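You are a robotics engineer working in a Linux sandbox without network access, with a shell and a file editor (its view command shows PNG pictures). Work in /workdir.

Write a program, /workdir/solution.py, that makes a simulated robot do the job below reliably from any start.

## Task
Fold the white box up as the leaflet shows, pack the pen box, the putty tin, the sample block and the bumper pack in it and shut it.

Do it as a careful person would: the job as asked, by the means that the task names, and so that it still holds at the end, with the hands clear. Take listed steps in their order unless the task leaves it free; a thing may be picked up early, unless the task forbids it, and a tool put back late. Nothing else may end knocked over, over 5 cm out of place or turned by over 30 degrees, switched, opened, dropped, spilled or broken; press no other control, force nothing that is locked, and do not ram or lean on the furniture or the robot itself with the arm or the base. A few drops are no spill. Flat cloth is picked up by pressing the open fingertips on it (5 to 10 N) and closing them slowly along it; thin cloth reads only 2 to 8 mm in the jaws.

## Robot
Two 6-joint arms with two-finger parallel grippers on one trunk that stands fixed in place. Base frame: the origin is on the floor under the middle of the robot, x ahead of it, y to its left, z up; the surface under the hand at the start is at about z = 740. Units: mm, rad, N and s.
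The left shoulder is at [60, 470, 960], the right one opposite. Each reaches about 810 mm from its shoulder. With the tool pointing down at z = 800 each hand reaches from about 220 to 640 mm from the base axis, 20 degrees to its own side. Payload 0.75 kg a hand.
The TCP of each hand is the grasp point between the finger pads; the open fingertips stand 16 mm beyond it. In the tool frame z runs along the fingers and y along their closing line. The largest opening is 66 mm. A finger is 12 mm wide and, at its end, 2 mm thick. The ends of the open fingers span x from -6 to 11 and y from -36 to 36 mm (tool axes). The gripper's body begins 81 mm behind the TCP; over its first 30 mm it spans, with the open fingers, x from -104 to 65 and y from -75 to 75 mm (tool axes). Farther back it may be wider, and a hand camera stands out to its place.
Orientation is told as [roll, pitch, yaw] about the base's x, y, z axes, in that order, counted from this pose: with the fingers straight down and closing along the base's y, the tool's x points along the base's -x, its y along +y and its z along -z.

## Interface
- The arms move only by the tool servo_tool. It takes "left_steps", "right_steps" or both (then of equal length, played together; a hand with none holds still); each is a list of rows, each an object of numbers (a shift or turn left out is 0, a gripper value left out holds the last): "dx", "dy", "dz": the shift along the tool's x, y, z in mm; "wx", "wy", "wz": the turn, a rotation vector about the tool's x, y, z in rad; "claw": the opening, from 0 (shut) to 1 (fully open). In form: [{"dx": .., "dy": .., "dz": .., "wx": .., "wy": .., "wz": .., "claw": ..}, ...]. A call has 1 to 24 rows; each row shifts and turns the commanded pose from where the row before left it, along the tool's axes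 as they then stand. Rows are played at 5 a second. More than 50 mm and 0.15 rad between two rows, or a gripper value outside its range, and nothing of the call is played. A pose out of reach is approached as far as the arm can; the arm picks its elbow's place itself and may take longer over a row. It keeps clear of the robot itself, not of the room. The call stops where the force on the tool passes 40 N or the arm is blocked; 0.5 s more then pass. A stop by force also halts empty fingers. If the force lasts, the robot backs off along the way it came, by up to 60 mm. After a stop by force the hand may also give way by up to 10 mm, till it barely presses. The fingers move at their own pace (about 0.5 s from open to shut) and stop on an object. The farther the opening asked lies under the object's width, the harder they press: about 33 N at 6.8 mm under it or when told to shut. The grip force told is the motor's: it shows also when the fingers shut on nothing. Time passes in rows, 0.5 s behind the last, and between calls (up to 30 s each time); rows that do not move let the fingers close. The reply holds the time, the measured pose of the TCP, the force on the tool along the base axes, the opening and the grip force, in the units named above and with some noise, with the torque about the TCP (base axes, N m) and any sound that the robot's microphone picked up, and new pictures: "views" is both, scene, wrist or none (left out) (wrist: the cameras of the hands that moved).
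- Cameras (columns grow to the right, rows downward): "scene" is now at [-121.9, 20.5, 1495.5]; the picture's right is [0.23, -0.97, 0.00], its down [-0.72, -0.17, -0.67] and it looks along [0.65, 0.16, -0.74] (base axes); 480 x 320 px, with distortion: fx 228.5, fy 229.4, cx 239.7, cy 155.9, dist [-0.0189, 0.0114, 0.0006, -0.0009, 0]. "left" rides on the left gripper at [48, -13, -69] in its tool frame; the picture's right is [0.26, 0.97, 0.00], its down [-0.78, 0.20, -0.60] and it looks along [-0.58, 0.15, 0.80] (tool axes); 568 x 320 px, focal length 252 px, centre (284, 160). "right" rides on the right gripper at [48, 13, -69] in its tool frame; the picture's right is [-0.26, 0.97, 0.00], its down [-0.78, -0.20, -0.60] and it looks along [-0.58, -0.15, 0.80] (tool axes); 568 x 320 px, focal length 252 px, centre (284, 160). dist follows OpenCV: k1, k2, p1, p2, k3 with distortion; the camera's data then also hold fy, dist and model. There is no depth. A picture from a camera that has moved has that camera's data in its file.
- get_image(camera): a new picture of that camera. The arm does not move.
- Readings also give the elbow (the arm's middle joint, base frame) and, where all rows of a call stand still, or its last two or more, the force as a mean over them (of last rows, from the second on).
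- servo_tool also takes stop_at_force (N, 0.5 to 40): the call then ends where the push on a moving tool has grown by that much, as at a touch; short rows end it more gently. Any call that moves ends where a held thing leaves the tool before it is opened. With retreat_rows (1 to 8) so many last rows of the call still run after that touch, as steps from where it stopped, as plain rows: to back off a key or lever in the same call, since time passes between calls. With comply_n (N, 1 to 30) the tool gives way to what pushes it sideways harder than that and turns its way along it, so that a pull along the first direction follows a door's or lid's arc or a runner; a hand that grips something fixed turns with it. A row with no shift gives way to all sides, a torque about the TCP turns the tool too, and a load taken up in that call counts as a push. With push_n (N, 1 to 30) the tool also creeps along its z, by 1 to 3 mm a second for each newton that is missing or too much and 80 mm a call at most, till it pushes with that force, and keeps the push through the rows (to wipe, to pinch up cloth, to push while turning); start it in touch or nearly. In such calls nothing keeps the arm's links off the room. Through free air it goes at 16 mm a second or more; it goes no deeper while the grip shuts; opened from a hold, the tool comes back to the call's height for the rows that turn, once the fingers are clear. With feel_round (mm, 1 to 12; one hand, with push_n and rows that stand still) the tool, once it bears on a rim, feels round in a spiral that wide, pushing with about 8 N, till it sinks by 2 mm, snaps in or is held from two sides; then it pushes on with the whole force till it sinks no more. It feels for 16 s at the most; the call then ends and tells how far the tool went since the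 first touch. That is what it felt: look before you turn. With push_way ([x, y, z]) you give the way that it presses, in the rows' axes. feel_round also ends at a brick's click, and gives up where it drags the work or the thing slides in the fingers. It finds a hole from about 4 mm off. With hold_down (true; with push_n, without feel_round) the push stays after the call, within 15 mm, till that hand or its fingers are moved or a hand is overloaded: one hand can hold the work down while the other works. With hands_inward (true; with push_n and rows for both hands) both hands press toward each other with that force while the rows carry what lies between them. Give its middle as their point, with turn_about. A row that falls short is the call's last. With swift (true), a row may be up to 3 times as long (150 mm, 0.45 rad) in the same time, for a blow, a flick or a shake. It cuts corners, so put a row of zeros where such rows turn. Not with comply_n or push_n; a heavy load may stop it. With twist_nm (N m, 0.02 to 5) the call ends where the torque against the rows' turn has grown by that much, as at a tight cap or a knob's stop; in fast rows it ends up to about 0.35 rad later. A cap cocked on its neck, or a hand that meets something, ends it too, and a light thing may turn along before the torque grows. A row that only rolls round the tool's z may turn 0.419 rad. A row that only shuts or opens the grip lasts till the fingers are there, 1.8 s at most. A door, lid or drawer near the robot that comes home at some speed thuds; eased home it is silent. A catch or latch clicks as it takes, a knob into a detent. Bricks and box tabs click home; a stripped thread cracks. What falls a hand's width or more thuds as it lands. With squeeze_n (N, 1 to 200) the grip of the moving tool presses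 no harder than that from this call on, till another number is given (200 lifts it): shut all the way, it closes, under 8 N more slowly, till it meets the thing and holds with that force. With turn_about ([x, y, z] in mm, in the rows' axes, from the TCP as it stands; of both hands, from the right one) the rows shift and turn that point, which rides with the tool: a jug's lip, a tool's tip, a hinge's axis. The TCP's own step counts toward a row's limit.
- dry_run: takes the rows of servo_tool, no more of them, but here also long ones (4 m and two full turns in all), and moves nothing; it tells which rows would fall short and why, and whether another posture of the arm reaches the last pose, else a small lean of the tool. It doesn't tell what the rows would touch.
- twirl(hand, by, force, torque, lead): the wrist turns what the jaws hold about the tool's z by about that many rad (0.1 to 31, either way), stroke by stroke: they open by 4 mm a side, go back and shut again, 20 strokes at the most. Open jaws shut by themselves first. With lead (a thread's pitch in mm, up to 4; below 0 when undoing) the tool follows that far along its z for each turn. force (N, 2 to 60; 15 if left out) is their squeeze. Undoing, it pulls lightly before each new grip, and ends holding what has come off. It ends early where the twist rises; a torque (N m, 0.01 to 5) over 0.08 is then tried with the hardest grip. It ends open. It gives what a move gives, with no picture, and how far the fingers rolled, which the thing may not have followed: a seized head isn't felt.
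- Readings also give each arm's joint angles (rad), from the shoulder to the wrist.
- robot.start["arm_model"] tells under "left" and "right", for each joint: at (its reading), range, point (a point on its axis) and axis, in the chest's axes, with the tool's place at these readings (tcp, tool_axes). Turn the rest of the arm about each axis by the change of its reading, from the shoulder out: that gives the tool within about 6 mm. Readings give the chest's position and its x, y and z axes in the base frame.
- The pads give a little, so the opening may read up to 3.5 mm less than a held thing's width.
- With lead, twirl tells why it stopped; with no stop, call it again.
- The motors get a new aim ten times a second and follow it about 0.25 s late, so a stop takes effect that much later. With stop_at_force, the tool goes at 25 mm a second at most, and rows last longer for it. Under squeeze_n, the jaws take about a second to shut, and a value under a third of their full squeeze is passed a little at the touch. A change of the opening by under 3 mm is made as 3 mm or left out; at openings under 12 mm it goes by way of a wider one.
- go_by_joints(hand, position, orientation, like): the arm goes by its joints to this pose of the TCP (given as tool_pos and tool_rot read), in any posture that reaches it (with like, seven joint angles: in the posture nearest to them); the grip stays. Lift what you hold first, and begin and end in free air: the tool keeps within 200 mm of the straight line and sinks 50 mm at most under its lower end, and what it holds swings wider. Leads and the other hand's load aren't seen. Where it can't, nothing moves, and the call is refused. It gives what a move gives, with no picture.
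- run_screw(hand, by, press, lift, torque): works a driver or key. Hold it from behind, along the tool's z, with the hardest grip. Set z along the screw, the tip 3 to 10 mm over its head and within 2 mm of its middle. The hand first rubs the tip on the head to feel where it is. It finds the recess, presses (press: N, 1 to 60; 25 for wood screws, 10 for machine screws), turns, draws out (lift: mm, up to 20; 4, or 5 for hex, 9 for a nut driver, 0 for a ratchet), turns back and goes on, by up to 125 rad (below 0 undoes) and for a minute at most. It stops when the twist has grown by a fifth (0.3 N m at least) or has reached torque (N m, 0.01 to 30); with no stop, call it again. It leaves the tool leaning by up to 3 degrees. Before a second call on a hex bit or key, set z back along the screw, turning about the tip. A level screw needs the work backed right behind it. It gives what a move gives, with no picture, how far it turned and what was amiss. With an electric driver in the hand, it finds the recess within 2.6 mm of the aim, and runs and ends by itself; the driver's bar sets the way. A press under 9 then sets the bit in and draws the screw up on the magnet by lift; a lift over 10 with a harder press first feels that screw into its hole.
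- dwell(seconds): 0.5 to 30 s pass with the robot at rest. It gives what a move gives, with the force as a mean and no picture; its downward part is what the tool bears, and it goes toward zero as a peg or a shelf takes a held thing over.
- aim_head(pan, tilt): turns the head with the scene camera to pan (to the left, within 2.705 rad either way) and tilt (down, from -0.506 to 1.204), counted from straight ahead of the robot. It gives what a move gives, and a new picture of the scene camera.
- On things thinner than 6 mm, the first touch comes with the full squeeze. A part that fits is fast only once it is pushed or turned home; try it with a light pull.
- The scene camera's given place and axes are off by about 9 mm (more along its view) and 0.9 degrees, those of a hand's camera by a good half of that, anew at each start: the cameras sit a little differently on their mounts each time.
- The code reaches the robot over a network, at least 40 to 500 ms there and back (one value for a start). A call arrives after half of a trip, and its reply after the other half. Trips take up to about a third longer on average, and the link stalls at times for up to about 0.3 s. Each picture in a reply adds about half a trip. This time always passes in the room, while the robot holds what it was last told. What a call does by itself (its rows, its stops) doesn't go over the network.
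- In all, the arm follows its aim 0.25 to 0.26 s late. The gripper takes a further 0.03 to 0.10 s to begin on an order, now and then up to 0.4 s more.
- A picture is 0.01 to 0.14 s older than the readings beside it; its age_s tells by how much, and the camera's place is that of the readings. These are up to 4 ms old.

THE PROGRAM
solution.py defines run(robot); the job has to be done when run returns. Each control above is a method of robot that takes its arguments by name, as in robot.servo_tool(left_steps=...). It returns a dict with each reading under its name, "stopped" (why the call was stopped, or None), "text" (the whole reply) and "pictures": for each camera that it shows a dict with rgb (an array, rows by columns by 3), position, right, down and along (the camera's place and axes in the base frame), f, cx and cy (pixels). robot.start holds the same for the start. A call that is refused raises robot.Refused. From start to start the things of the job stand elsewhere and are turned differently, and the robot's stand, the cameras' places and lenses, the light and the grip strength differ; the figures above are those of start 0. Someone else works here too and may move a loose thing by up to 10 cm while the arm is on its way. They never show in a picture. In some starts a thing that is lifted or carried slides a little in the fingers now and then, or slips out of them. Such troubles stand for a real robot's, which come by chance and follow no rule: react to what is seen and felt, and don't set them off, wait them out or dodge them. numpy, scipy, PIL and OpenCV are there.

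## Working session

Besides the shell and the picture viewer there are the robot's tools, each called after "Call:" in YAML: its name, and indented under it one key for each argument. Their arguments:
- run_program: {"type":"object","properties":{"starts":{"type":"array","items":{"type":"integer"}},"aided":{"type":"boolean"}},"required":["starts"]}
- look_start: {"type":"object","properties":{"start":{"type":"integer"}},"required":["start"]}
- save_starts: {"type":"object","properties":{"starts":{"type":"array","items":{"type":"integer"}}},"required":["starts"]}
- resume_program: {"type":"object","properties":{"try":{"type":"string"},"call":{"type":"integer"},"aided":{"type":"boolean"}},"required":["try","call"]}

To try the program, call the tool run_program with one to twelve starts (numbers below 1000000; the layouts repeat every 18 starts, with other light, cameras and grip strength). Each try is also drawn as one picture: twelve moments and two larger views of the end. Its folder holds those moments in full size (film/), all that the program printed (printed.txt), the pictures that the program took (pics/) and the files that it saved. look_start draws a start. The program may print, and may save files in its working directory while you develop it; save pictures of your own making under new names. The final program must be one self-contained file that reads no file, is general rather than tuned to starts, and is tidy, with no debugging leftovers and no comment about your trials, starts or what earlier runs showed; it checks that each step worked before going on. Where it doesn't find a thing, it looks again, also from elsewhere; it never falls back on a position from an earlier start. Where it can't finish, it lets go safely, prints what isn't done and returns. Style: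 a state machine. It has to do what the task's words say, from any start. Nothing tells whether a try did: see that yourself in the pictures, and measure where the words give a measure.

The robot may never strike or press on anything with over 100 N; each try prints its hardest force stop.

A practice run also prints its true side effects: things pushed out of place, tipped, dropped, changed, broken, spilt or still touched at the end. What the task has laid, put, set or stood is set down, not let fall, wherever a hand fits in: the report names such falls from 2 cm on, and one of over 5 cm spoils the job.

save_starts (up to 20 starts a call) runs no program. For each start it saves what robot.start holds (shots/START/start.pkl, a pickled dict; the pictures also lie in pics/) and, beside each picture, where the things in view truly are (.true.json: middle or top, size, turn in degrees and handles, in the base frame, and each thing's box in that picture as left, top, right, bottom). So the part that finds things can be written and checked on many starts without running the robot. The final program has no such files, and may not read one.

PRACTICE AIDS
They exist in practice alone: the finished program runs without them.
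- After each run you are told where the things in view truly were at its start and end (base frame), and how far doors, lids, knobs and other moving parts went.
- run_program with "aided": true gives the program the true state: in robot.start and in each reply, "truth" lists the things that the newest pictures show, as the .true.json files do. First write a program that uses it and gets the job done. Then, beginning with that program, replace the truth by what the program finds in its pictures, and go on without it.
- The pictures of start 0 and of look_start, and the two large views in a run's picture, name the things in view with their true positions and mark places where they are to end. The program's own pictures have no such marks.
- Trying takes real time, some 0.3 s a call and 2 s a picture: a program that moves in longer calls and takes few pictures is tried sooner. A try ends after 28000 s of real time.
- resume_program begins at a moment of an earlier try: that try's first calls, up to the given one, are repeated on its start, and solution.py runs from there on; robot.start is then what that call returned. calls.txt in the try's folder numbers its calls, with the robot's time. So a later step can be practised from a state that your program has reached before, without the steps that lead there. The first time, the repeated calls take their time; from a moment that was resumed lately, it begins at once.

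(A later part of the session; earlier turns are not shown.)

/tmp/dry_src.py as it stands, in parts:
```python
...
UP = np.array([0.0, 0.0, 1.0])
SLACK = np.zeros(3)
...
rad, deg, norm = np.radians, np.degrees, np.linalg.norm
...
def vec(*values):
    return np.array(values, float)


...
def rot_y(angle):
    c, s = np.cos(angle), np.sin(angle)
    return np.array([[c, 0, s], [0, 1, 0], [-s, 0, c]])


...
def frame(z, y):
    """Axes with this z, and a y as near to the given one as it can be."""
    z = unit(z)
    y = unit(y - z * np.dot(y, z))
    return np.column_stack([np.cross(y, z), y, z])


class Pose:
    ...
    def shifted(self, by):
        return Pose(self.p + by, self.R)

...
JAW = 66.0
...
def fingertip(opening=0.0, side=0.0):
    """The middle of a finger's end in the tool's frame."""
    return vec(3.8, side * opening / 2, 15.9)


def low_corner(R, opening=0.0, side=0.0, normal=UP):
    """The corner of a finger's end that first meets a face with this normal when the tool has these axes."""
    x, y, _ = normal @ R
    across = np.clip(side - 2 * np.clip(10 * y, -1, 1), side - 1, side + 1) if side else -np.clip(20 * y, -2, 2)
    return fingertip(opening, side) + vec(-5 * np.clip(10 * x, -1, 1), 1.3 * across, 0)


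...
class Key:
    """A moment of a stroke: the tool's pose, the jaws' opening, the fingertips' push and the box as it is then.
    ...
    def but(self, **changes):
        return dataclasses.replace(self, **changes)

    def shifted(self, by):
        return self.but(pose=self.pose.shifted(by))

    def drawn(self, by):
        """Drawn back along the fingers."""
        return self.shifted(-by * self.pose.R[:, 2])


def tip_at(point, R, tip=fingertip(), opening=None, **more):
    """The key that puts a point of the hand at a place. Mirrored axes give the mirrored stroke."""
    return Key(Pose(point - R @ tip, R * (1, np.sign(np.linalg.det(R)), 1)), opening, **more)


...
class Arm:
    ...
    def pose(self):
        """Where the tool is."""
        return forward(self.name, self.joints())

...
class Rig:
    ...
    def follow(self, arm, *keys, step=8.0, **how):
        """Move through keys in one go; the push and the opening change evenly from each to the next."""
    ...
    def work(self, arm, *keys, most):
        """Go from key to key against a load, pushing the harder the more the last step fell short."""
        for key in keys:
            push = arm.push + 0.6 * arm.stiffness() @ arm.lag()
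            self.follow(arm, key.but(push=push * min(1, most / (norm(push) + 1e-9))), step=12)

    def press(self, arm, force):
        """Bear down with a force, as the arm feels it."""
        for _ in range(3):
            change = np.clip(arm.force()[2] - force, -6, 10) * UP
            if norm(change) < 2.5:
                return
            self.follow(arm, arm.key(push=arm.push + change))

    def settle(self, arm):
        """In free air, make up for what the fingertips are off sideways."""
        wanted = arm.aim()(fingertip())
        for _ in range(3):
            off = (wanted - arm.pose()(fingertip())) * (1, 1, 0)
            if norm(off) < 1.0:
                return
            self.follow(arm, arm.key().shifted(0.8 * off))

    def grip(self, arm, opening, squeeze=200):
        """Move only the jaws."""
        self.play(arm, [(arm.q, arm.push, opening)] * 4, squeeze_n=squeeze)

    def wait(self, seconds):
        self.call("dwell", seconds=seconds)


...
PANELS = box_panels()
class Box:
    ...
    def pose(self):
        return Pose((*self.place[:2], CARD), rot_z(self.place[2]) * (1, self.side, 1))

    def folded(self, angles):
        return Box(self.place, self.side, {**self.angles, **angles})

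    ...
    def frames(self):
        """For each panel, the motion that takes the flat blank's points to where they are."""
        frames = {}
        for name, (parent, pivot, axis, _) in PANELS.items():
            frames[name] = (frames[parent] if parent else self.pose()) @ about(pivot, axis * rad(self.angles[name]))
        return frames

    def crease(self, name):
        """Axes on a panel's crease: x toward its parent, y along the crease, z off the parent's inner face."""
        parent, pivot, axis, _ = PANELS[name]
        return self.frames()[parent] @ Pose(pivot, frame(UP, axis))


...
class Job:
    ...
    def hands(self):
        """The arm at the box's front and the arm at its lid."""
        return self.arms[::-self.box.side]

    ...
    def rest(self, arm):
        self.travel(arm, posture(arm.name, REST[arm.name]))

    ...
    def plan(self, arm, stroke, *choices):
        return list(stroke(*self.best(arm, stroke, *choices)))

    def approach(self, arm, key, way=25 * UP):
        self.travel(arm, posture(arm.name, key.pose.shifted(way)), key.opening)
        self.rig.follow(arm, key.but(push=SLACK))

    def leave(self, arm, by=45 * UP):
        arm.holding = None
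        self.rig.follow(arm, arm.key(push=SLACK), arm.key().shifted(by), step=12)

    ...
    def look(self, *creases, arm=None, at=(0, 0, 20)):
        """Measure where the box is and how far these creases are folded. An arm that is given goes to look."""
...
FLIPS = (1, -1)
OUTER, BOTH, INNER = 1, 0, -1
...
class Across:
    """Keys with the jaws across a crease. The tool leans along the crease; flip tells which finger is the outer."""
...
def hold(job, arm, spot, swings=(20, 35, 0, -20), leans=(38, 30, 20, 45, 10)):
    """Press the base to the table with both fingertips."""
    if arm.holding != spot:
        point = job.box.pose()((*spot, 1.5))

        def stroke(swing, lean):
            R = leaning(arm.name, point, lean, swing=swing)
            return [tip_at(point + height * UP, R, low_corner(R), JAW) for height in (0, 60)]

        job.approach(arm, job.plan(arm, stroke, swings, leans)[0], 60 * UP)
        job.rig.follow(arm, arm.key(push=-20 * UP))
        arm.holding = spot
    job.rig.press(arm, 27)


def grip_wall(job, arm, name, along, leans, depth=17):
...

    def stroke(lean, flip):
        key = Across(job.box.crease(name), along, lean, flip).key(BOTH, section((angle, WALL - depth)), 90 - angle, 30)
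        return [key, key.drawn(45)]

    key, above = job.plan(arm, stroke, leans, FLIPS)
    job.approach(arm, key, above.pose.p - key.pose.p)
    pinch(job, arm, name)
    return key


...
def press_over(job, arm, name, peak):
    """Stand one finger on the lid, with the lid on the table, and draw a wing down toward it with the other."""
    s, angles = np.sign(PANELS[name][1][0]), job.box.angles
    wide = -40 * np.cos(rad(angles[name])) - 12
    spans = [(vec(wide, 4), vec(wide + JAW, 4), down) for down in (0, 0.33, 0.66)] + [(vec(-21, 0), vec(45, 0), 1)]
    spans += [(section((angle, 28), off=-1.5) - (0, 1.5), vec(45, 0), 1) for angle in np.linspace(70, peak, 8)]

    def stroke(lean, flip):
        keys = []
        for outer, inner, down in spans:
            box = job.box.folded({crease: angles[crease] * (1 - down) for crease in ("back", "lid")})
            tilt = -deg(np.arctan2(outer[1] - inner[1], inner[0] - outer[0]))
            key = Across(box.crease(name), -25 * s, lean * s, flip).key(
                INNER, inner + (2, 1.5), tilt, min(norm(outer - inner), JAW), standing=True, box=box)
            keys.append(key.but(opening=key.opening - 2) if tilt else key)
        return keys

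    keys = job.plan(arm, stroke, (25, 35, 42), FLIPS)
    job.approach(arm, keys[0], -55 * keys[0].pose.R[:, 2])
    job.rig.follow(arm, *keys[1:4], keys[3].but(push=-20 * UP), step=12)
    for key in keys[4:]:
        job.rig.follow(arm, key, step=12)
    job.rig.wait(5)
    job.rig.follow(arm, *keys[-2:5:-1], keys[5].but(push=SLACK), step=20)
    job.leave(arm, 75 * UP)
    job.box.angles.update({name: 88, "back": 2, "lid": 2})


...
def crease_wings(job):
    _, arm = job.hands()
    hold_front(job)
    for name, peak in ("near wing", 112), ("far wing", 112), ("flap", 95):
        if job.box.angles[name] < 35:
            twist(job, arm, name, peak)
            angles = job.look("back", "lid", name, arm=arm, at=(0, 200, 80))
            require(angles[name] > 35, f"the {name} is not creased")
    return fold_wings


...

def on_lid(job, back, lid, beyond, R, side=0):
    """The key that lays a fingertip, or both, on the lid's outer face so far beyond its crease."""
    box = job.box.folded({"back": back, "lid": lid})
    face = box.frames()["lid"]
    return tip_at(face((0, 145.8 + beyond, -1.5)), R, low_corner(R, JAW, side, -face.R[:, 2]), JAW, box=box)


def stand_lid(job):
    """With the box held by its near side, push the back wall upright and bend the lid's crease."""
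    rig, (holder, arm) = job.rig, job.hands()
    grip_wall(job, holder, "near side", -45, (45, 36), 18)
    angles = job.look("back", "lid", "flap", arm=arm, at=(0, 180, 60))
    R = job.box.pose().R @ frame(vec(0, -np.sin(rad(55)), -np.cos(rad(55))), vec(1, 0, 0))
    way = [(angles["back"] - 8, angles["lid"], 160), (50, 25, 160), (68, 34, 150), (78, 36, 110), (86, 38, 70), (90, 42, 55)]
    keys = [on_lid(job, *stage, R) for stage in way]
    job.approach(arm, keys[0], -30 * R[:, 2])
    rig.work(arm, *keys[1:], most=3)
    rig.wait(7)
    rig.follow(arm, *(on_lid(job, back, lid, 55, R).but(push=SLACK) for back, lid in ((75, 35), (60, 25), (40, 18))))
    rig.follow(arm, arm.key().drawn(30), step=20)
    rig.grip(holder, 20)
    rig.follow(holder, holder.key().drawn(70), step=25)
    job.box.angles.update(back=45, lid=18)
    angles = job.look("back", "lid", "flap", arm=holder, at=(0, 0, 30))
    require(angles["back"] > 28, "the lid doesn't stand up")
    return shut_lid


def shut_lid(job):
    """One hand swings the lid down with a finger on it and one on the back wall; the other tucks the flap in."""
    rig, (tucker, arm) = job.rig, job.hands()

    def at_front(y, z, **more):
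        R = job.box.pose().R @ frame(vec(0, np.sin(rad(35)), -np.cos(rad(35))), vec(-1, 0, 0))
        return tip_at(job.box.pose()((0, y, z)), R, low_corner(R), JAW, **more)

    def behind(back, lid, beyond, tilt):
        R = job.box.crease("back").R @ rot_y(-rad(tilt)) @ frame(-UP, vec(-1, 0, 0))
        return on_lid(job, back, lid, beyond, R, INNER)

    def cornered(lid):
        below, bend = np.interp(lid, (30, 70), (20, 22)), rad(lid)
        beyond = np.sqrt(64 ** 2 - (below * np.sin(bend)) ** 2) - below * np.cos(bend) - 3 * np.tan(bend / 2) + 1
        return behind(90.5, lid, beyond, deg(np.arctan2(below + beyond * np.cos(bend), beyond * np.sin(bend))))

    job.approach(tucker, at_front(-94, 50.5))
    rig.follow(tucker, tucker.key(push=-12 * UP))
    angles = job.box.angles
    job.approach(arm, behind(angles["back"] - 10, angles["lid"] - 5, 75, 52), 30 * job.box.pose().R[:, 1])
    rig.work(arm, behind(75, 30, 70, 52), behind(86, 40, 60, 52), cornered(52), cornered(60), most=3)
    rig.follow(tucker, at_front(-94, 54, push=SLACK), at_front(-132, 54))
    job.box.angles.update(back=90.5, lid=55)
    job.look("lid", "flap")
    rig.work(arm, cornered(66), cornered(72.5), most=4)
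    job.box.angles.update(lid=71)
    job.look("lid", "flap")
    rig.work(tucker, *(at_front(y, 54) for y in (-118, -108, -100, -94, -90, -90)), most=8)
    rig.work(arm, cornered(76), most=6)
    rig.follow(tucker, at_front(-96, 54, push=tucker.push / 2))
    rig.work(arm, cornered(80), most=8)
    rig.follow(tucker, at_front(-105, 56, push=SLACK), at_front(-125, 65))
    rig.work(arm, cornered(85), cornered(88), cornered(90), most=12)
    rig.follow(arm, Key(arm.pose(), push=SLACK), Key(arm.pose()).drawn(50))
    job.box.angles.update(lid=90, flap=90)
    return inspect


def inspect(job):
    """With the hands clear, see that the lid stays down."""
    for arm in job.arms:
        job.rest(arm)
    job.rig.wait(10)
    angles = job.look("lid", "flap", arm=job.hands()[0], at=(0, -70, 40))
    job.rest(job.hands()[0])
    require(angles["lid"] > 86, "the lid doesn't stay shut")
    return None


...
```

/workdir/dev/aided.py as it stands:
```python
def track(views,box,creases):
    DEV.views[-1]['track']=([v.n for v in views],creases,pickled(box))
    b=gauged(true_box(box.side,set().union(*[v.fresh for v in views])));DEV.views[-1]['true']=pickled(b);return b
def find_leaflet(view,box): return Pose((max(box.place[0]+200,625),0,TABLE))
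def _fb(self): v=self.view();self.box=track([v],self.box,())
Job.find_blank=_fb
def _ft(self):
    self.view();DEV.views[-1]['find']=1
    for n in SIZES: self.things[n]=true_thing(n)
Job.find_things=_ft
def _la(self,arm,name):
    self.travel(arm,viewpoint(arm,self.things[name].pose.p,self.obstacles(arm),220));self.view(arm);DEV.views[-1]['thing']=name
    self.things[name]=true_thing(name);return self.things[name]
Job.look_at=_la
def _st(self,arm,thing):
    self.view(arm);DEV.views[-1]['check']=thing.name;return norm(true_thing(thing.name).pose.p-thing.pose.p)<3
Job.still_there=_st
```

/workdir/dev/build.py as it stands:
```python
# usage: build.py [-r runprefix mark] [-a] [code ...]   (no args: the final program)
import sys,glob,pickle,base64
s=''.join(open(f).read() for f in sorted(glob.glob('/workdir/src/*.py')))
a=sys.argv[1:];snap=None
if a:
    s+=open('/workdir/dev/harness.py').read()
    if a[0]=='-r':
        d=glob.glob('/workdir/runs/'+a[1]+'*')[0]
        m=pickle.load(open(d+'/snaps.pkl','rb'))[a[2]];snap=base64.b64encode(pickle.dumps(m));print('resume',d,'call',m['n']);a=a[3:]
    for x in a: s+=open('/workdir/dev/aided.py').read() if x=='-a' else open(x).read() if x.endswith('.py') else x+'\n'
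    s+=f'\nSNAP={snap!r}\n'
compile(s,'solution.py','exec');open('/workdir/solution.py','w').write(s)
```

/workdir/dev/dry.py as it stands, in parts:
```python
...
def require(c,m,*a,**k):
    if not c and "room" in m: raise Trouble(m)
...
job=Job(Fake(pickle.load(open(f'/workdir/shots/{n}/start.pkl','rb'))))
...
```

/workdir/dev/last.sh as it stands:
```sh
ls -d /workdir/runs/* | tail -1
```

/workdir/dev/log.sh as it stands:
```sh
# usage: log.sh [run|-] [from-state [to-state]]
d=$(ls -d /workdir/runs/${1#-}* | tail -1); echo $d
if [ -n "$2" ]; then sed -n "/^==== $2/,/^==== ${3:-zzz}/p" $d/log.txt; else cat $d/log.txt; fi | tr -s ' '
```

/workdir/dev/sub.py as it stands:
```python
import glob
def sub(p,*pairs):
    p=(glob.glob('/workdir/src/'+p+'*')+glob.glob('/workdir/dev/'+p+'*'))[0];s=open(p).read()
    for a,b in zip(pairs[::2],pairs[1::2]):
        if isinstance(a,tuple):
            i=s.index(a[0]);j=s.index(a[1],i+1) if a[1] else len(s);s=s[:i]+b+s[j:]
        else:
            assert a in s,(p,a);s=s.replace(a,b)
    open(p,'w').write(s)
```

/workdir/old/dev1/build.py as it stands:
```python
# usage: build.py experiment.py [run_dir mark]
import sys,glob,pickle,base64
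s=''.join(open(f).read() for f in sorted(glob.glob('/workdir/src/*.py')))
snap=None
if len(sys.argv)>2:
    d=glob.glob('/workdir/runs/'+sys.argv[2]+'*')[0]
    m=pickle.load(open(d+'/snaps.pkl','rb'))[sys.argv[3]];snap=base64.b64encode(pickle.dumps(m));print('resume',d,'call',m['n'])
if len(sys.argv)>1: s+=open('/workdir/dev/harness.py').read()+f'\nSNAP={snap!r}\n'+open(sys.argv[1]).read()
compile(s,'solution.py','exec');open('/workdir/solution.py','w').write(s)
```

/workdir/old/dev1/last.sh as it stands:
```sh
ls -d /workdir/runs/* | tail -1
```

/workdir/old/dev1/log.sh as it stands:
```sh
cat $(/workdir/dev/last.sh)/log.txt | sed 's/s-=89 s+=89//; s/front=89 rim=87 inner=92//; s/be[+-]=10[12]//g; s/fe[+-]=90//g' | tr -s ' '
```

```bash
cd /workdir; bash dev/log.sh 097_start3 stand_lid; bash dev/log.sh 089 | tail -50 | cut -c1-200
```

```text
/workdir/runs/097_start3
==== stand_lid call 524 t 1084 ns=89 fs=89 nfe=90 ffe=90 nbe=101 fbe=101 nw=87 fw=97 front=89 rim=90 inner=89 back=26 lid=8 flap=50 B=(414,-19,y2,t0)
 best r grip_wall.stroke (45, 1) 1.0
 525 R22 -78,-117,115 e-2,0,-1 F-2,-2,2 o30 g0 
 526 R6 -94,-77,64 e-2,0,1 F-1,-2,1 o30 g0 
 527 R6 -94,-46,31 e-2,-1,-1 F-1,-1,2 o30 g0 
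 528 R4 -94,-45,30 e-2,0,-1 F-1,-2,3 o2 g25 back=25 B=(413,-19,y1,t0) sam=(381,-58,752,y-179,t0) bum=(459,-58,753,y-179,t0) pen=(410,43,753,y1,t0) put=(412,0,753,y32,t0)
 529 L9 15,191,232 e1,2,0 F0,-1,-2 o66 g0 B=(413,-18,y1,t0) put=(413,0,753,y32,t0)
 531 get_image pen=(411,43,753,y1,t0)
 532 get_image bum=(459,-57,753,y-179,t0)
 533 L21 2,316,96 e2,0,0 F-4,0,2 o66 g0 sam=(382,-57,752,y-179,t0) bum=(460,-57,753,y-179,t0) pen=(411,44,753,y1,t0) put=(413,1,753,y32,t0)
 534 L4 0,291,78 e0,-1,0 F-3,1,2 o66 g0 
 535 L14 0,175,187 e0,1,-1 P0,1,1 F0,0,-3 o66 g0 back=54 lid=21
 536 L8 -1,89,188 e-1,1,-1 F-3,4,0 o66 g0 back=73 lid=28 B=(414,-18,y1,t0)
 537 L5 1,67,146 e1,1,0 P1,-2,0 F-3,4,1 o66 g0 back=84 B=(414,-17,y1,t0)
 538 L4 0,62,109 e0,-1,1 P1,-2,0 F-1,2,4 o66 g0 back=91 lid=31
 539 L2 1,57,101 e1,-1,6 P1,-2,-1 F-4,9,8 o66 g1 lid=38 B=(414,-18,y1,t0) sam=(383,-57,752,y-179,t0) bum=(461,-57,753,y-179,t0) pen=(412,44,753,y1,t0) put=(414,1,753,y32,t0)
 540 dwell [l F-2,6,6] B=(415,-18,y1,t0) sam=(383,-58,752,y-179,t0) bum=(462,-57,753,y-179,t0) pen=(412,43,753,y1,t0) put=(415,0,753,y32,t0)
 541 L16 -1,167,73 e-1,0,-1 F1,-1,1 o66 g0 back=48 lid=18 pen=(413,43,753,y1,t0) put=(415,1,753,y32,t0)
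 542 L2 0,192,90 e0,0,0 F3,-1,-2 o66 g0 back=42 lid=16 flap=48
 543 R4 -90,-41,29 e0,0,-2 F-1,-2,1 o20 g0 
 544 R3 -90,-91,81 e1,-1,0 F2,3,-3 o20 g0 
 545 R12 -49,-109,157 e-1,-1,0 F0,0,-2 o66 g0 
==== shut_lid call 549 t 1140 ns=89 fs=89 nfe=90 ffe=90 nbe=101 fbe=101 nw=87 fw=97 front=89 rim=90 inner=89 back=42 lid=16 flap=48 B=(415,-18,y1,t0)
 550 R9 -1,-91,78 e-1,-1,-1 F0,0,2 o66 g0 
 551 R4 -1,-90,53 e-1,0,0 F0,0,1 o66 g0 
 552 R2 0,-92,52 e0,-3,-2 P0,0,-12 F1,0,13 o66 g0 
 553 L16 -2,246,49 e-2,0,0 F0,1,2 o66 g0 [r F-0,0,15] sam=(383,-57,752,y-179,t0)
 554 L4 -1,215,48 e-1,-1,0 F-4,2,2 o66 g0 
 555 L10 0,116,88 e0,1,0 F-3,2,0 o66 g0 back=79 lid=23
 556 L3 0,88,71 e0,0,0 P1,-1,-1 F-3,4,2 o66 g0 back=91 lid=31 sam=(383,-58,752,y-179,t0)
 557 L2 1,78,56 e1,0,3 P2,-2,-2 F-3,5,5 o66 g1 lid=48
 558 L3 2,77,52 e2,1,1 P1,-2,-2 F-1,2,0 o66 g0 lid=56 sam=(384,-58,752,y-179,t0)
 559 R7 -1,-127,57 e-1,1,1 F3,2,-3 o66 g0 [l F-0,2,-1] B=(415,-19,y1,t0) sam=(383,-58,752,y-179,t0) bum=(462,-58,753,y-179,t0) put=(415,0,753,y32,t0)
 561 get_image lid=55 sam=(384,-58,752,y-179,t0) pen=(413,42,753,y1,t0)
 562 get_image B=(415,-20,y1,t0) sam=(384,-59,752,y-179,t0) bum=(462,-59,753,y-179,t0) put=(415,-1,753,y32,t0)
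 563 L2 2,74,51 e2,-1,3 P2,-2,-3 F-3,3,4 o66 g1 lid=61 B=(416,-23,y1,t0) sam=(384,-62,752,y-179,t0) bum=(463,-62,753,y-179,t0) pen=(414,39,753,y1,t0) put=(416,-4,753,y31,t0)
 564 L2 2,73,47 e2,0,1 P1,-2,-3 F-2,3,3 o66 g1 lid=69
 565 get_image [l F-2,3,3] 
 568 R1 1,-114,56 e1,0,-1 P2,1,-2 F-3,-2,1 o66 g0 
 569 R1 1,-107,55 e1,-3,-1 P1,1,-1 F-5,-4,1 o66 g0 flap=50
 570 R1 1,-102,52 e1,-6,-5 P1,2,-1 F-5,-5,0 o66 g0 [l F-3,7,9] lid=68 flap=60 B=(417,-24,y1,t0) sam=(385,-62,752,y-179,t0) put=(416,-4,753,y32,t0)
 571 R1 2,-95,54 e2,-5,-3 P2,3,1 F-4,-6,-1 o66 g0 lid=66 flap=73 sam=(386,-63,752,y-179,t0) bum=(464,-63,753,y-179,t0) pen=(415,38,753,y1,t0) put=(417,-5,753,y32,t0)
 572 R1 3,-90,56 e3,-4,-1 P2,5,2 F-4,-7,-2 o66 g0 [l F-4,8,13] lid=64 flap=81 B=(418,-25,y1,t0) sam=(386,-64,752,y-179,t0) pen=(415,37,753,y1,t0)
 573 R1 3,-88,56 e3,-2,0 P2,6,1 F-2,-7,-1 o66 g0 flap=85 bum=(464,-64,753,y-179,t0) pen=(416,37,753,y1,t0) put=(418,-5,753,y32,t0)
 574 L2 6,73,53 e6,1,8 P1,-3,-5 F-6,11,14 o66 g1 [r F-1,-6,-2] fbe=102 lid=63 flap=93 B=(421,-30,y1,t0) sam=(388,-67,752,y-180,t0) bum=(467,-68,753,y-180,t0) pen=(419,33,753,y0,t0) put=(420,-10,753,y31,t0)
 575 R1 2,-94,55 e2,-2,-2 P1,3,1 F5,-1,-5 o66 g0 lid=65 flap=83
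 576 L2 6,72,52 e6,1,9 P1,-4,-7 F-6,12,16 o66 g0 [r F5,-2,-6] nbe=102 flap=82 B=(421,-31,y1,t0) sam=(389,-68,752,y-180,t0) bum=(467,-69,753,y-180,t0) pen=(419,32,753,y0,t0) put=(421,-11,753,y31,t0)
 577 R5 0,-124,66 e0,-3,-2 F4,1,-3 o66 g0 [l F-0,3,7] lid=72 flap=40 sam=(389,-69,752,y-180,t0) bum=(468,-69,753,y-180,t0)
 578 L2 5,71,47 e5,1,6 P0,-3,-8 F-1,6,12 o66 g1 nw=88 lid=75 flap=28
 579 L2 6,71,43 e6,2,4 P1,-4,-11 F0,3,10 o66 g1 back=90 lid=82 flap=-6 B=(422,-31,y1,t0) bum=(468,-69,753,y-179,t0) pen=(419,31,753,y1,t0)
 580 L1 4,69,40 e4,1,1 P0,-4,-11 F0,5,10 o66 g0 back=91 lid=87 flap=-33 B=(421,-31,y1,t0) sam=(388,-69,752,y-180,t0) bum=(467,-69,753,y-179,t0) pen=(419,32,753,y0,t0) put=(420,-10,753,y31,t0)
 581 L9 4,88,87 e0,0,0 F4,-3,-2 o66 g0 nbe=94 fbe=95 nw=87 back=76 lid=57 flap=-5 B=(421,-30,y1,t0) sam=(388,-68,752,y-180,t0) pen=(419,32,753,y1,t0)
 582 dwell back=75
==== inspect call 582 t 1185 ns=89 fs=89 nfe=90 ffe=90 nbe=94 fbe=95 nw=87 fw=97 front=89 rim=90 inner=89 back=75 lid=57 flap=-5 B=(421,-30,y1,t0)
 583 L19 -102,507,243 e2,1,1 F3,0,2 o66 g0 back=50 lid=48 pen=(419,32,753,y0,t0)
 584 R21 -126,-454,244 e1,0,1 F4,-1,2 o66 g0 
 586 R11 -59,-173,166 e-1,1,-1 F-3,-2,0 o66 g0 
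 590 R11 -130,-447,243 e1,-1,0 F3,0,0 o66 g0 
!!!! inspect 590 Trouble("the lid doesn't stay shut") ['inspect:1613', 'require:997'] ns=89 fs=89 nfe=90 ffe=90 nbe=94 fbe=95 nw=87 fw=97 front=89 rim=90 inner=89 back=50 lid=48 flap=-5 B=(421,-30,y1,t0)
/workdir/runs/089_start3
best left 0.95 (0, 1)
[422 -45 741 y2 t0] s-=89 s+=89 be-=101 be+=101 front=89 rim=87 inner=92 back=23 lid=10 flap=44
==== MARK raised call 357 t 776.8
best right 1.0 (45, 1)
[423 -44 741 y1 t0] s-=89 be-=101 be+=101 front=89 rim=87 inner=92 back=91 lid=40 w-=86 w+=92
[423 -44 741 y1 t0] s-=89 be-=101 be+=101 front=89 rim=87 inner=92 back=49 lid=19 w-=86 w+=92
==== MARK upright call 375 t 820.7
D405 up 0.5735764363498989
379 L16 [ -1. 212.6 88.2] e[-1. -0.1 0.2] F[ 3 -1 -3] o65.8 g0 [423 -44 742 y1 t0] s-=89 s+=89 front=89 rim=87 inner=92 back=43 lid=17 w-=86 w+=92 flap=44
380 L4 [ -1.2 182.3 87.8] e[-1.4 -0.6 -0.3] F[-3 1 2] o65.8 g0 
381 L8 [ 0.7 96.3 113.2] e[ 0.6 2.1 -0.3] F[-4 2 2] o65.8 g0 [423 -44 742 y1 t0] s-=89 be-=101 be+=101 front=89 rim=87 inner=92 back=78 lid=24 w-=86 w+=92
382 L3 [ 2.2 67.1 98.1] e[ 1.9 -0.1 1.2] F[-2 3 2] o65.8 g0 [423 -44 742 y1 t0] s-=89 be-=101 be+=101 front=89 rim=87 inner=92 back=91 lid=31 w-=86 w+=92
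383 L2 [ 2.2 58.4 83.3] e[ 2.1 -0.5 3.3] F[-3 4 4] o66.0 g0 [423 -44 741 y1 t0] be-=101 be+=101 front=89 rim=87 inner=92 back=91 lid=47 w-=86 w+=92 flap=44
384 L3 [ 3.5 54.6 78.5] e[3.3 1. 3.3] F[-1 1 0] o65.9 g0 [423 -44 741 y1 t0] be-=101 be+=101 front=89 rim=87 inner=92 back=91 lid=55 w-=87 w+=92 flap=44
385 R7 [ 0.4 -131.7 54.1] e[0.4 0.3 0.1] F[ 3 2 -2] o66.0 g0 [423 -45 741 y1 t0] be-=101 be+=101 front=89 rim=87 inner=92 back=91 lid=55 w-=87 w+=92 flap=44
386 get_image [423 -46 741 y1 t0] s-=89 s+=89 be-=101 be+=101 front=89 rim=87 inner=92 lid=55 w-=87 w+=92 flap=44
387 L2 [ 1.9 50.3 72.1] e[1.6 0.3 1. ] F[-2 3 4] o66.0 g0 [423 -48 741 y1 t0] s-=89 s+=89 be-=101 be+=101 front=89 rim=87 inner=92 lid=62 w-=87 w+=92 flap=44
388 L2 [ 0.7 47. 65.4] e[ 0.4 0.9 -0.7] F[-2 4 4] o66.0 g0 [422 -49 741 y2 t0] s-=89 s+=89 be-=101 be+=101 front=89 rim=87 inner=92 lid=71 w-=87 w+=92 flap=44
390 dwell [422 -49 741 y2 t0] s-=89 s+=89 be-=101 be+=101 front=89 rim=87 inner=92 lid=72 w-=87 w+=92 flap=44
==== MARK low call 390 t 844.9
391 R1 [ -1.1 -118.3 53.2] e[-1.1 -0.3 -0.8] F[-4 -2 1] o66.0 g0 
392 R1 [ 0.5 -114.2 50.4] e[ 0.5 -6.1 -3.6] F[-5 -6 0] o66.0 g0 [422 -49 741 y2 t0] s-=89 s+=89 be-=101 be+=101 front=89 rim=87 inner=92 lid=71 w-=87 w+=92 flap=50
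393 R1 [ 2.7 -108. 50.3] e[ 2.7 -8. -3.8] F[-4 -7 -1] o66.0 g0 [422 -49 741 y2 t0] s-=89 s+=89 be-=101 be+=101 front=89 rim=87 inner=92 lid=69 w-=87 w+=92 flap=65
394 R1 [ 3.1 -97.6 53.1] e[ 3.1 -3.6 -1. ] F[-4 -6 -2] o66.0 g0 [422 -49 741 y2 t0] s-=89 s+=89 be-=101 be+=101 front=89 rim=87 inner=92 lid=66 w-=87 w+=92 flap=82
395 R1 [ 2.9 -91.9 54. ] e[ 2.8 -1.8 -0. ] F[-2 -7 -2] o65.8 g0 [422 -49 741 y2 t0] s-=89 s+=89 be-=101 be+=101 front=89 rim=87 inner=92 lid=65 w-=87 w+=92 flap=91
396 R1 [ 1.5 -90.1 54.3] e[ 1.5 -0.1 0.3] F[ 0 -5 -2] o65.8 g0 [422 -49 741 y2 t0] s-=89 s+=89 be-=101 be+=101 front=89 rim=87 inner=92 lid=65 w-=87 w+=92 flap=93
397 dwell [422 -49 741 y2 t0] s-=89 s+=89 be-=101 be+=101 front=89 rim=87 inner=92 lid=65 w-=87 w+=92 flap=94
==== MARK tucked call 397 t 852.7
398 L2 [ 5.2 45.2 70.8] e[5. 0.7 7.1] F[-5 9 12] o66.0 g0 [422 -49 741 y2 t0] s-=89 s+=89 be-=101 be+=101 front=89 rim=87 inner=92 lid=64 w-=87 w+=92 flap=101
399 L1 [ 6.2 41.8 69.7] e[ 5.9 -1.2 8.4] F[-4 11 17] o66.0 g1 [422 -49 741 y2 t0] s-=89 s+=89 be-=101 be+=101 front=89 rim=87 inner=92 lid=65 w-=87 w+=92 flap=108
400 L2 [ 6.5 38.2 65.3] e[ 6.2 -3.3 6.7] F[ 0 7 15] o66.0 g1 [422 -49 741 y2 t0] s-=89 s+=89 be-=102 be+=102 front=89 rim=87 inner=92 lid=71 w-=87 w+=92 flap=124
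401 R5 [ -0.5 -124.7 65. ] e[-0.5 0.3 -0. ] F[ 3 2 -2] o66.0 g0 [422 -49 741 y2 t0] s-=89 s+=89 be-=101 be+=101 front=89 rim=87 inner=92 lid=88 w-=88 w+=92 flap=92
402 L2 [-3.9 40.4 50.3] e[-4. 0.5 -4.8] F[-2 3 4] o66.0 g1 [422 -49 741 y2 t0] s-=89 s+=89 be-=101 be+=101 front=89 rim=87 inner=92 lid=91 w-=88 w+=92 flap=89
403 L2 [-3.8 39.2 50.2] e[-3.9 0.5 -2. ] F[-3 5 6] o65.8 g0 [422 -49 741 y2 t0] s-=89 s+=89 be-=102 be+=102 front=89 rim=87 inner=92 lid=90 w-=88 w+=92 flap=90
404 L1 [-2.6 38.2 48.9] e[-2.7 0.2 -1.5] F[-5 6 5] o65.8 g0 [422 -49 741 y2 t0] s-=90 s+=90 be-=103 be+=103 front=89 rim=87 inner=92 lid=90 w-=88 w+=92 flap=90
405 L6 [ 1.4 57.6 100.7] e[ 0.8 -0.4 0.5] F[ 4 -4 -1] o65.8 g0 
407 get_image [418 -57 742 y2 t0] s-=90 s+=90 front=89 rim=87 lid=90 w-=88 w+=92 flap=90
408 get_image [418 -57 742 y2 t0] s-=90 s+=90 front=89 rim=87 lid=90 w+=92 flap=90
==== MARK shut call 409 t 887.4
```

```bash
cd /workdir; bash dev/log.sh 097_start3 crease_wings pack | cut -c1-150; bash dev/log.sh 097_start19 lock_front fold_back_ears | cut -c1-150; bash dev/log.sh 097_start3 lock_front fold_back_ears | cut -c1-150
```

```text
/workdir/runs/097_start3
==== crease_wings call 349 t 718 ns=89 fs=89 nfe=90 ffe=90 nbe=102 fbe=102 front=89 rim=90 inner=89 back=28 lid=19 flap=2 B=(417,-13,y0,t0)
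 best l twist.stroke (-1, 8) 1.0
 350 L12 -120,269,160 e1,0,-1 F0,0,1 o40 g0 B=(416,-13,y0,t0)
 351 L6 -115,240,127 e0,1,-1 F-3,2,1 o40 g0 
 352 L4 -114,239,128 e1,1,0 F-3,1,1 o2 g24 flap=1
 353 L22 -88,217,147 e0,-3,0 F-1,2,0 o2 g25 nw=85 lid=21 B=(416,-13,y1,t0)
 354 L6 -76,218,146 e1,-2,1 F-3,0,0 o2 g25 nw=110
 355 dwell B=(416,-14,y1,t0)
 356 L12 -98,222,145 e2,1,0 F3,0,0 o2 g25 nw=64 lid=16
 357 L4 -99,221,145 e0,0,0 F3,-1,-1 o14 g0 nw=61
 358 L2 -105,239,184 e1,0,-1 F0,1,-3 o14 g0 
 359 L11 -70,245,231 e0,0,-1 F-2,1,-1 o66 g0 
 best l twist.stroke (-1, 25) 0.84
 363 L10 135,275,152 e2,2,0 F-8,0,0 o40 g0 
 364 L6 115,243,125 e0,0,1 F9,-1,-2 o40 g0 
 365 L4 114,243,124 e0,-1,0 F9,-1,0 o2 g25 
 366 L22 90,226,142 e2,1,0 F7,-3,-2 o2 g24 fw=87 lid=15
 367 L6 80,228,140 e2,1,-1 F5,-2,0 o2 g25 [r F1,1,27] fw=111
 369 L12 99,228,139 e-1,1,-1 F-7,2,-1 o2 g25 fw=64 lid=17
 370 L4 100,227,141 e1,0,0 F-5,1,0 o14 g0 fw=62
 371 L2 109,245,181 e1,0,0 F0,0,-2 o14 g0 
 372 L6 51,278,226 e0,0,0 F-7,2,-2 o66 g0 
 best l twist.stroke (-1, 0) 1.0
 376 L18 1,318,200 e1,1,1 F4,0,0 o40 g0 
 377 L6 1,287,168 e1,0,0 F2,1,2 o40 g0 
 378 L4 0,286,166 e0,0,-1 F2,1,3 o2 g25 back=27 lid=18
 379 L22 1,259,171 e1,0,1 F-3,4,1 o2 g25 lid=22 flap=72
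 380 L6 0,252,166 e0,-1,0 F-3,4,0 o2 g25 flap=92
 382 L12 0,264,175 e0,-2,1 F3,-3,0 o2 g25 lid=20 flap=54
 383 L4 1,266,173 e1,-1,-1 F3,-3,-1 o14 g0 lid=19 flap=51
 384 L2 -1,258,218 e-1,-1,0 F0,0,-1 o14 g0 back=26
 385 L8 -51,219,245 e0,0,1 F0,0,-1 o66 g0 
==== fold_wings call 389 t 803 ns=89 fs=89 nfe=90 ffe=90 nbe=102 fbe=102 nw=61 fw=62 front=89 rim=90 inner=89 back=26 lid=19 flap=51 B=(416,-14,y1,t0)
 best l press_over.stroke (25, 1) 1.0
 390 L22 -86,206,160 e0,0,-1 F1,0,1 o66 g0 
 391 L1 -85,206,160 e0,0,-1 F-1,0,1 o66 g0 B=(415,-14,y1,t0)
 392 L7 -84,225,109 e1,0,0 F0,-1,1 o66 g0 
 393 L21 -76,258,3 e-1,1,0 P0,0,-20 F-2,0,22 o66 g0 [r F2,4,25] lid=0 flap=50
 394 L9 -70,258,15 e0,1,-1 P0,0,-20 F1,-1,18 o58 g0 [r F1,1,27] nw=80
 395 L2 -68,259,16 e-1,2,-2 P0,0,-20 F0,0,18 o54 g0 nw=88
 396 L2 -66,259,16 e-2,1,-2 P0,0,-20 F-1,0,19 o48 g0 nw=98
 397 L2 -64,259,16 e-3,2,-2 P0,0,-20 F-2,1,20 o42 g0 nw=106
 398 L1 -62,259,15 e-5,2,-2 P0,0,-20 F-2,1,20 o36 g0 nw=114
 399 L1 -60,259,13 e-5,2,-2 P0,0,-20 F-4,2,22 o30 g0 nw=122
 400 L1 -61,260,10 e-9,2,-2 P0,0,-20 F-1,3,23 o24 g0 nw=131
 401 L3 -60,260,8 e-8,2,-1 P0,0,-20 F-3,2,24 o18 g0 nw=148
 402 dwell [l F-3,2,26] 
 403 L9 -68,256,18 e-2,-1,0 F0,0,-2 o54 g0 [r F-1,-0,30] nw=88
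 404 L8 -67,256,92 e0,-1,0 F0,0,-3 o54 g0 nw=87 lid=3
 405 L6 27,223,191 e1,0,0 F0,0,-3 o66 g0 [r F2,1,28] back=1
 best l press_over.stroke (35, -1) 1.0
 409 L7 86,287,63 e1,1,0 F1,0,1 o66 g0 
 410 L7 85,257,17 e0,0,1 F-4,1,2 o66 g0 
 411 L7 76,258,4 e1,1,-1 P0,0,-20 F4,-2,18 o65 g0 [r F2,3,25] back=0 lid=0
 412 L9 69,258,16 e-1,0,-2 P0,0,-20 F1,1,26 o58 g0 fw=90
 413 L2 65,258,16 e-1,0,-2 P0,0,-20 F1,1,24 o53 g0 fw=100
 414 L2 62,258,17 e-1,1,-2 P0,0,-20 F1,0,23 o48 g0 fw=110
 415 L2 59,258,16 e-1,0,-2 P0,0,-20 F3,-1,21 o42 g0 fw=119
 416 L1 57,258,15 e0,0,-2 P0,0,-20 F6,-2,18 o37 g0 fw=126
 417 L1 54,259,13 e0,1,-2 P0,0,-20 F6,-2,16 o30 g0 [r F0,2,28] fw=138
 418 L1 51,260,11 e-1,2,-2 P0,0,-20 F7,-4,15 o23 g0 fw=152
 419 L3 51,260,8 e0,2,-2 P0,0,-20 F4,-2,19 o17 g0 fw=164
 420 dwell [l F2,-2,18] 
 421 L9 69,259,20 e2,1,2 F-1,-1,-2 o54 g0 [r F-1,-0,30] fw=97 lid=1
 422 L8 67,260,92 e0,2,-1 F0,0,-2 o54 g0 [r F1,2,28] lid=3
 423 L15 -46,245,185 e0,0,-1 F0,0,-2 o66 g0 
 best l sweep_lid.stroke (0, 1) 1.0
 427 L9 0,354,50 e0,0,1 F2,1,1 o66 g0 
 428 L4 -1,354,24 e-1,0,0 F-2,0,2 o66 g0 
 429 L5 0,299,24 e0,0,0 P1,0,-1 F-3,1,2 o66 g0 
 430 L2 0,290,40 e0,0,0 F0,1,-3 o66 g0 lid=5
 431 L3 0,283,74 e0,0,0 F-1,0,-2 o66 g0 lid=8
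 432 L4 1,268,112 e1,0,0 F0,-1,-2 o66 g0 lid=12
 433 L4 1,244,146 e1,0,0 P0,0,1 F0,0,-3 o66 g0 lid=15
 434 L4 -1,210,176 e-1,0,0 F-1,1,-3 o66 g0 lid=19
 435 L5 0,169,199 e0,1,-1 P0,-1,0 F-3,2,-1 o66 g0 lid=24
 436 L5 -1,121,214 e-1,1,0 P0,-1,1 F-4,4,-1 o66 g0 lid=28
 437 L5 1,67,215 e1,1,0 P1,-2,0 F-4,6,-2 o66 g0 lid=32
 438 dwell [l F-4,6,-2] 
 439 L22 0,274,215 e0,1,-1 F0,1,-3 o66 g0 back=26 lid=9
 440 L9 -41,283,207 e0,1,-1 F-3,2,-1 o66 g0 
==== pack call 444 t 917 ns=89 fs=89 nfe=90 ffe=90 nbe=102 fbe=102 nw=87 fw=97 front=89 rim=90 inner=89 back=26 lid=9 flap=50 B=(415,-14,y1,t0)
/workdir/runs/097_start19
==== lock_front call 269 t 503 fs=88 ns=89 ffe=90 nfe=90 front=90 rim=78 inner=101 B=(411,5,y178,t0)
 270 R20 34,113,148 e1,0,0 F0,0,-2 o66 g0 
 274 R17 -88,487,243 e0,-1,0 F3,-1,1 o66 g0 
 best l lock_front.stroke (-10, 1) 1.0
 275 L22 -2,-96,69 e-1,0,0 F-2,-2,0 o0 g25 
 276 L8 5,-90,71 e0,0,-1 F-4,-3,0 o0 g25 
 277 L2 6,-91,58 e1,-1,1 F1,0,2 o0 g25 
 278 L1 4,-91,56 e0,-1,-1 F0,0,0 o0 g25 
 279 L1 6,-89,57 e1,0,0 F-3,-3,0 o0 g25 
 280 L1 3,-89,57 e-1,1,0 F3,4,-1 o0 g25 
 281 L4 3,-93,51 e-1,-2,-1 P0,0,-24 F0,1,30 o0 g25 heard: click, click fs=89 rim=82 inner=98
 282 L1 3,-92,51 e-2,-2,-2 P0,0,-21 F-1,1,23 o0 g25 inner=97
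 283 L1 3,-92,51 e-2,-2,-2 P0,0,-25 F0,1,25 o0 g25 
 284 L7 4,-88,94 e0,2,1 F-1,1,-2 o0 g25 
 285 R15 -37,113,146 e0,0,-1 F-3,2,0 o66 g0 
==== fold_back_ears call 289 t 535 fs=89 ns=89 ffe=90 nfe=90 front=90 rim=82 inner=97 B=(411,5,y178,t0)
/workdir/runs/097_start3
==== lock_front call 276 t 568 ns=89 fs=89 nfe=90 ffe=90 front=90 rim=79 inner=100 B=(418,-9,y0,t0)
 277 L20 30,113,149 e0,0,1 F-1,0,-2 o66 g0 
 281 L17 -109,490,243 e1,0,0 F3,-1,0 o66 g0 
 best r lock_front.stroke (-10, 1) 1.0
 282 R22 -1,-95,69 e-1,0,0 F-3,-4,1 o0 g17 
 283 R8 4,-90,71 e-1,0,-1 F-4,-4,1 o0 g17 
 284 R2 6,-91,57 e1,-1,0 F2,1,1 o0 g17 
 285 R1 4,-91,56 e0,-1,-1 F1,0,0 o0 g17 
 286 R4 3,-90,51 e-1,-1,-2 P0,0,-24 F3,3,22 o0 g17 heard: click, click rim=85 inner=94
 287 R1 3,-91,51 e-1,-1,-2 P0,0,-29 F3,2,26 o0 g18 rim=89 inner=90
 288 R7 2,-89,92 e-1,1,-1 F-1,0,-2 o0 g17 front=89 rim=90 inner=89
 289 L16 -42,111,146 e-1,-1,0 F-4,2,0 o66 g0 
==== fold_back_ears call 293 t 601 ns=89 fs=89 nfe=90 ffe=90 front=89 rim=90 inner=89 B=(418,-9,y0,t0)
```

```bash
cd /workdir/dev; python3 - <<'E'
from sub import sub
sub('20_', ('    def settle(', '    def grip('), '''    def steer(self, arm, *keys):
        """Go from key to key, each time making up for what the fingertips were off sideways."""
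        off = SLACK
        for key in keys:
            self.follow(arm, key.shifted(off), step=12)
            off = off + 0.7 * (key.pose(fingertip()) - arm.pose()(fingertip())) * (1, 1, 0)

''')
sub('65_', '''    for key in keys[4:]:
        job.rig.follow(arm, key, step=12)
''','''    job.rig.steer(arm, *keys[4:], keys[-1])
''')
sub('70_', ('''    def stroke(lean, flip):
        return [Across(job.box.crease("front"), 0, lean, flip).key(BOTH, (6.5, 52)''', '    rig.press(arm, 27)\n    job.leave(arm, 40'), '''    def stroke(lean, flip):
        R = job.box.pose().R @ frame(vec(np.sin(rad(lean)), 0, -np.cos(rad(lean))), vec(flip, 0, 0))
        return [tip_at(job.box.pose()((0, -89, 56)), R, opening=0.0)]

    job.rest(helper)
    key, = job.plan(arm, stroke, (10, 20, 0), FLIPS)
    job.approach(arm, key, 15 * UP)
    rig.follow(arm, *(key.but(push=-force * UP).shifted(-4 * UP) for force in (6, 12, 18, 24)))
''', '("flap", 95)', '("flap", 112)',
('def on_lid(', 'def stand_lid'), '''def on_outside(box, name, beyond, R, side=0):
    """The key that lays a fingertip, or both, on the outer face of the lid or the flap, so far beyond its crease."""
    face = box.frames()[name]
    spot = face(PANELS[name][1] + (0, beyond, -1.5))
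    return tip_at(spot, R, low_corner(R, JAW, side, -face.R[:, 2]), JAW, box=box)


''', '''    keys = [on_lid(job, *stage, R) for stage in way]
''','''    way += [(75, 35, 55), (60, 25, 55), (40, 18, 55)]
    keys = [on_outside(job.box.folded({"back": back, "lid": lid}), "lid", beyond, R) for back, lid, beyond in way]
''', '''    rig.work(arm, *keys[1:], most=3)
    rig.wait(7)
    rig.follow(arm, *(on_lid(job, back, lid, 55, R).but(push=SLACK) for back, lid in ((75, 35), (60, 25), (40, 18))))
''','''    rig.work(arm, *keys[1:6], most=3)
    rig.wait(7)
    rig.follow(arm, *(key.but(push=SLACK) for key in keys[6:]))
''',
('def shut_lid(', 'def inspect'), '''def shut_lid(job):
    """One hand swings the lid down with a finger on it and one on the back wall; the other tucks the flap in."""
    rig, (tucker, arm) = job.rig, job.hands()

    def slanted(tilt):
        return job.box.pose().R @ frame(vec(0, np.sin(rad(tilt)), -np.cos(rad(tilt))), vec(-1, 0, 0))

    def on_top(y, z, **more):
        return tip_at(job.box.pose()((0, y, z)), slanted(35), low_corner(slanted(35)), JAW, **more)

    def on_flap(lid, flap, off=0):
        face = job.box.folded({"lid": lid, "flap": flap}).frames()["flap"]
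        corner = low_corner(slanted(45), normal=-job.box.pose().R[:, 1])
        return tip_at(face(PANELS["flap"][1] + (0, 23, -1.5 - off)), slanted(45), corner, JAW)

    def behind(back, lid, beyond, tilt):
        R = job.box.crease("back").R @ rot_y(-rad(tilt)) @ frame(-UP, vec(-1, 0, 0))
        return on_outside(job.box.folded({"back": back, "lid": lid}), "lid", beyond, R, INNER)

    def cornered(lid):
        below, bend = np.interp(lid, (50, 70), (16, 12)), rad(lid)
        beyond = np.sqrt(64 ** 2 - (below * np.sin(bend)) ** 2) - below * np.cos(bend) - 3 * np.tan(bend / 2) + 1
        return behind(90, lid, beyond, deg(np.arctan2(below + beyond * np.cos(bend), beyond * np.sin(bend))))

    job.approach(tucker, on_top(-93, 50.5))
    rig.follow(tucker, tucker.key(push=-12 * UP))
    angles = job.box.angles
    job.approach(arm, behind(angles["back"] - 10, angles["lid"] - 5, 75, 52), 30 * job.box.pose().R[:, 1])
    rig.work(arm, behind(75, 30, 70, 52), behind(86, 40, 60, 52), cornered(52), cornered(60), most=3)
    rig.follow(tucker, on_top(-93, 54, push=SLACK), on_top(-135, 70))
    job.box.angles.update(back=90, lid=55)
    job.look("lid", "flap")
    rig.work(arm, cornered(66), cornered(72), most=4)
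    job.box.angles.update(lid=70)
    angles = job.look("lid", "flap")
    lid, flap = angles["lid"], angles["flap"]
    rig.follow(tucker, on_flap(lid, flap, 14).shifted(-25 * job.box.pose().R[:, 1]), on_flap(lid, flap, 8))
    rig.work(tucker, *(on_flap(*stage) for stage in np.linspace((lid, flap), (73, 112), 7)), on_flap(74, 112),
             on_flap(76, 110), on_flap(78, 107), on_flap(80, 104), most=9)
    rig.work(arm, cornered(80), most=4)
    rig.follow(tucker, on_flap(80, 104, 14).but(push=SLACK), on_flap(80, 104, 50))
    job.box.angles.update(lid=80, flap=94)
    angles = job.look("lid", "flap")
    require(angles["flap"] > 85 and angles["lid"] > 76, "the flap is not behind the front wall")
    lowering = [on_outside(job.box.folded({"lid": lid}), "lid", 168, slanted(35)) for lid in (73, 90)]
    rig.follow(tucker, on_top(-120, 105), lowering[0], step=14)
    rig.follow(tucker, lowering[1], lowering[1].but(push=-10 * UP), step=5)
    rig.follow(arm, Key(arm.pose(), push=SLACK), Key(arm.pose()).drawn(50))
    rig.wait(8)
    job.leave(tucker)
    job.box.angles.update(lid=90, flap=90)
    return inspect


''')
E
grep -n settle ../src/*; cd ..; python3 dev/build.py -r 097_start3 crease_wings -a; for l in 3 1; do python3 dev/dry.py $l 420 -15 | tail -3; done
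```

```text
resume /workdir/runs/097_start3 call 349
   l twist.stroke (-1, 25) 0.88
   l press_over.stroke (35, -1) 0.7
done [982.4000000000015, 422] 6.636273622512817
   r twist.stroke (-1, 25) 0.88
   r press_over.stroke (35, -1) 0.7
done [969.2000000000016, 417] 6.259669303894043
```

```bash
cd /workdir; python3 dev/build.py -a; tail -c 300 solution.py
```

```text
rm),220));self.view(arm);DEV.views[-1]['thing']=name
    self.things[name]=true_thing(name);return self.things[name]
Job.look_at=_la
def _st(self,arm,thing):
    self.view(arm);DEV.views[-1]['check']=thing.name;return norm(true_thing(thing.name).pose.p-thing.pose.p)<3
Job.still_there=_st

SNAP=None
```

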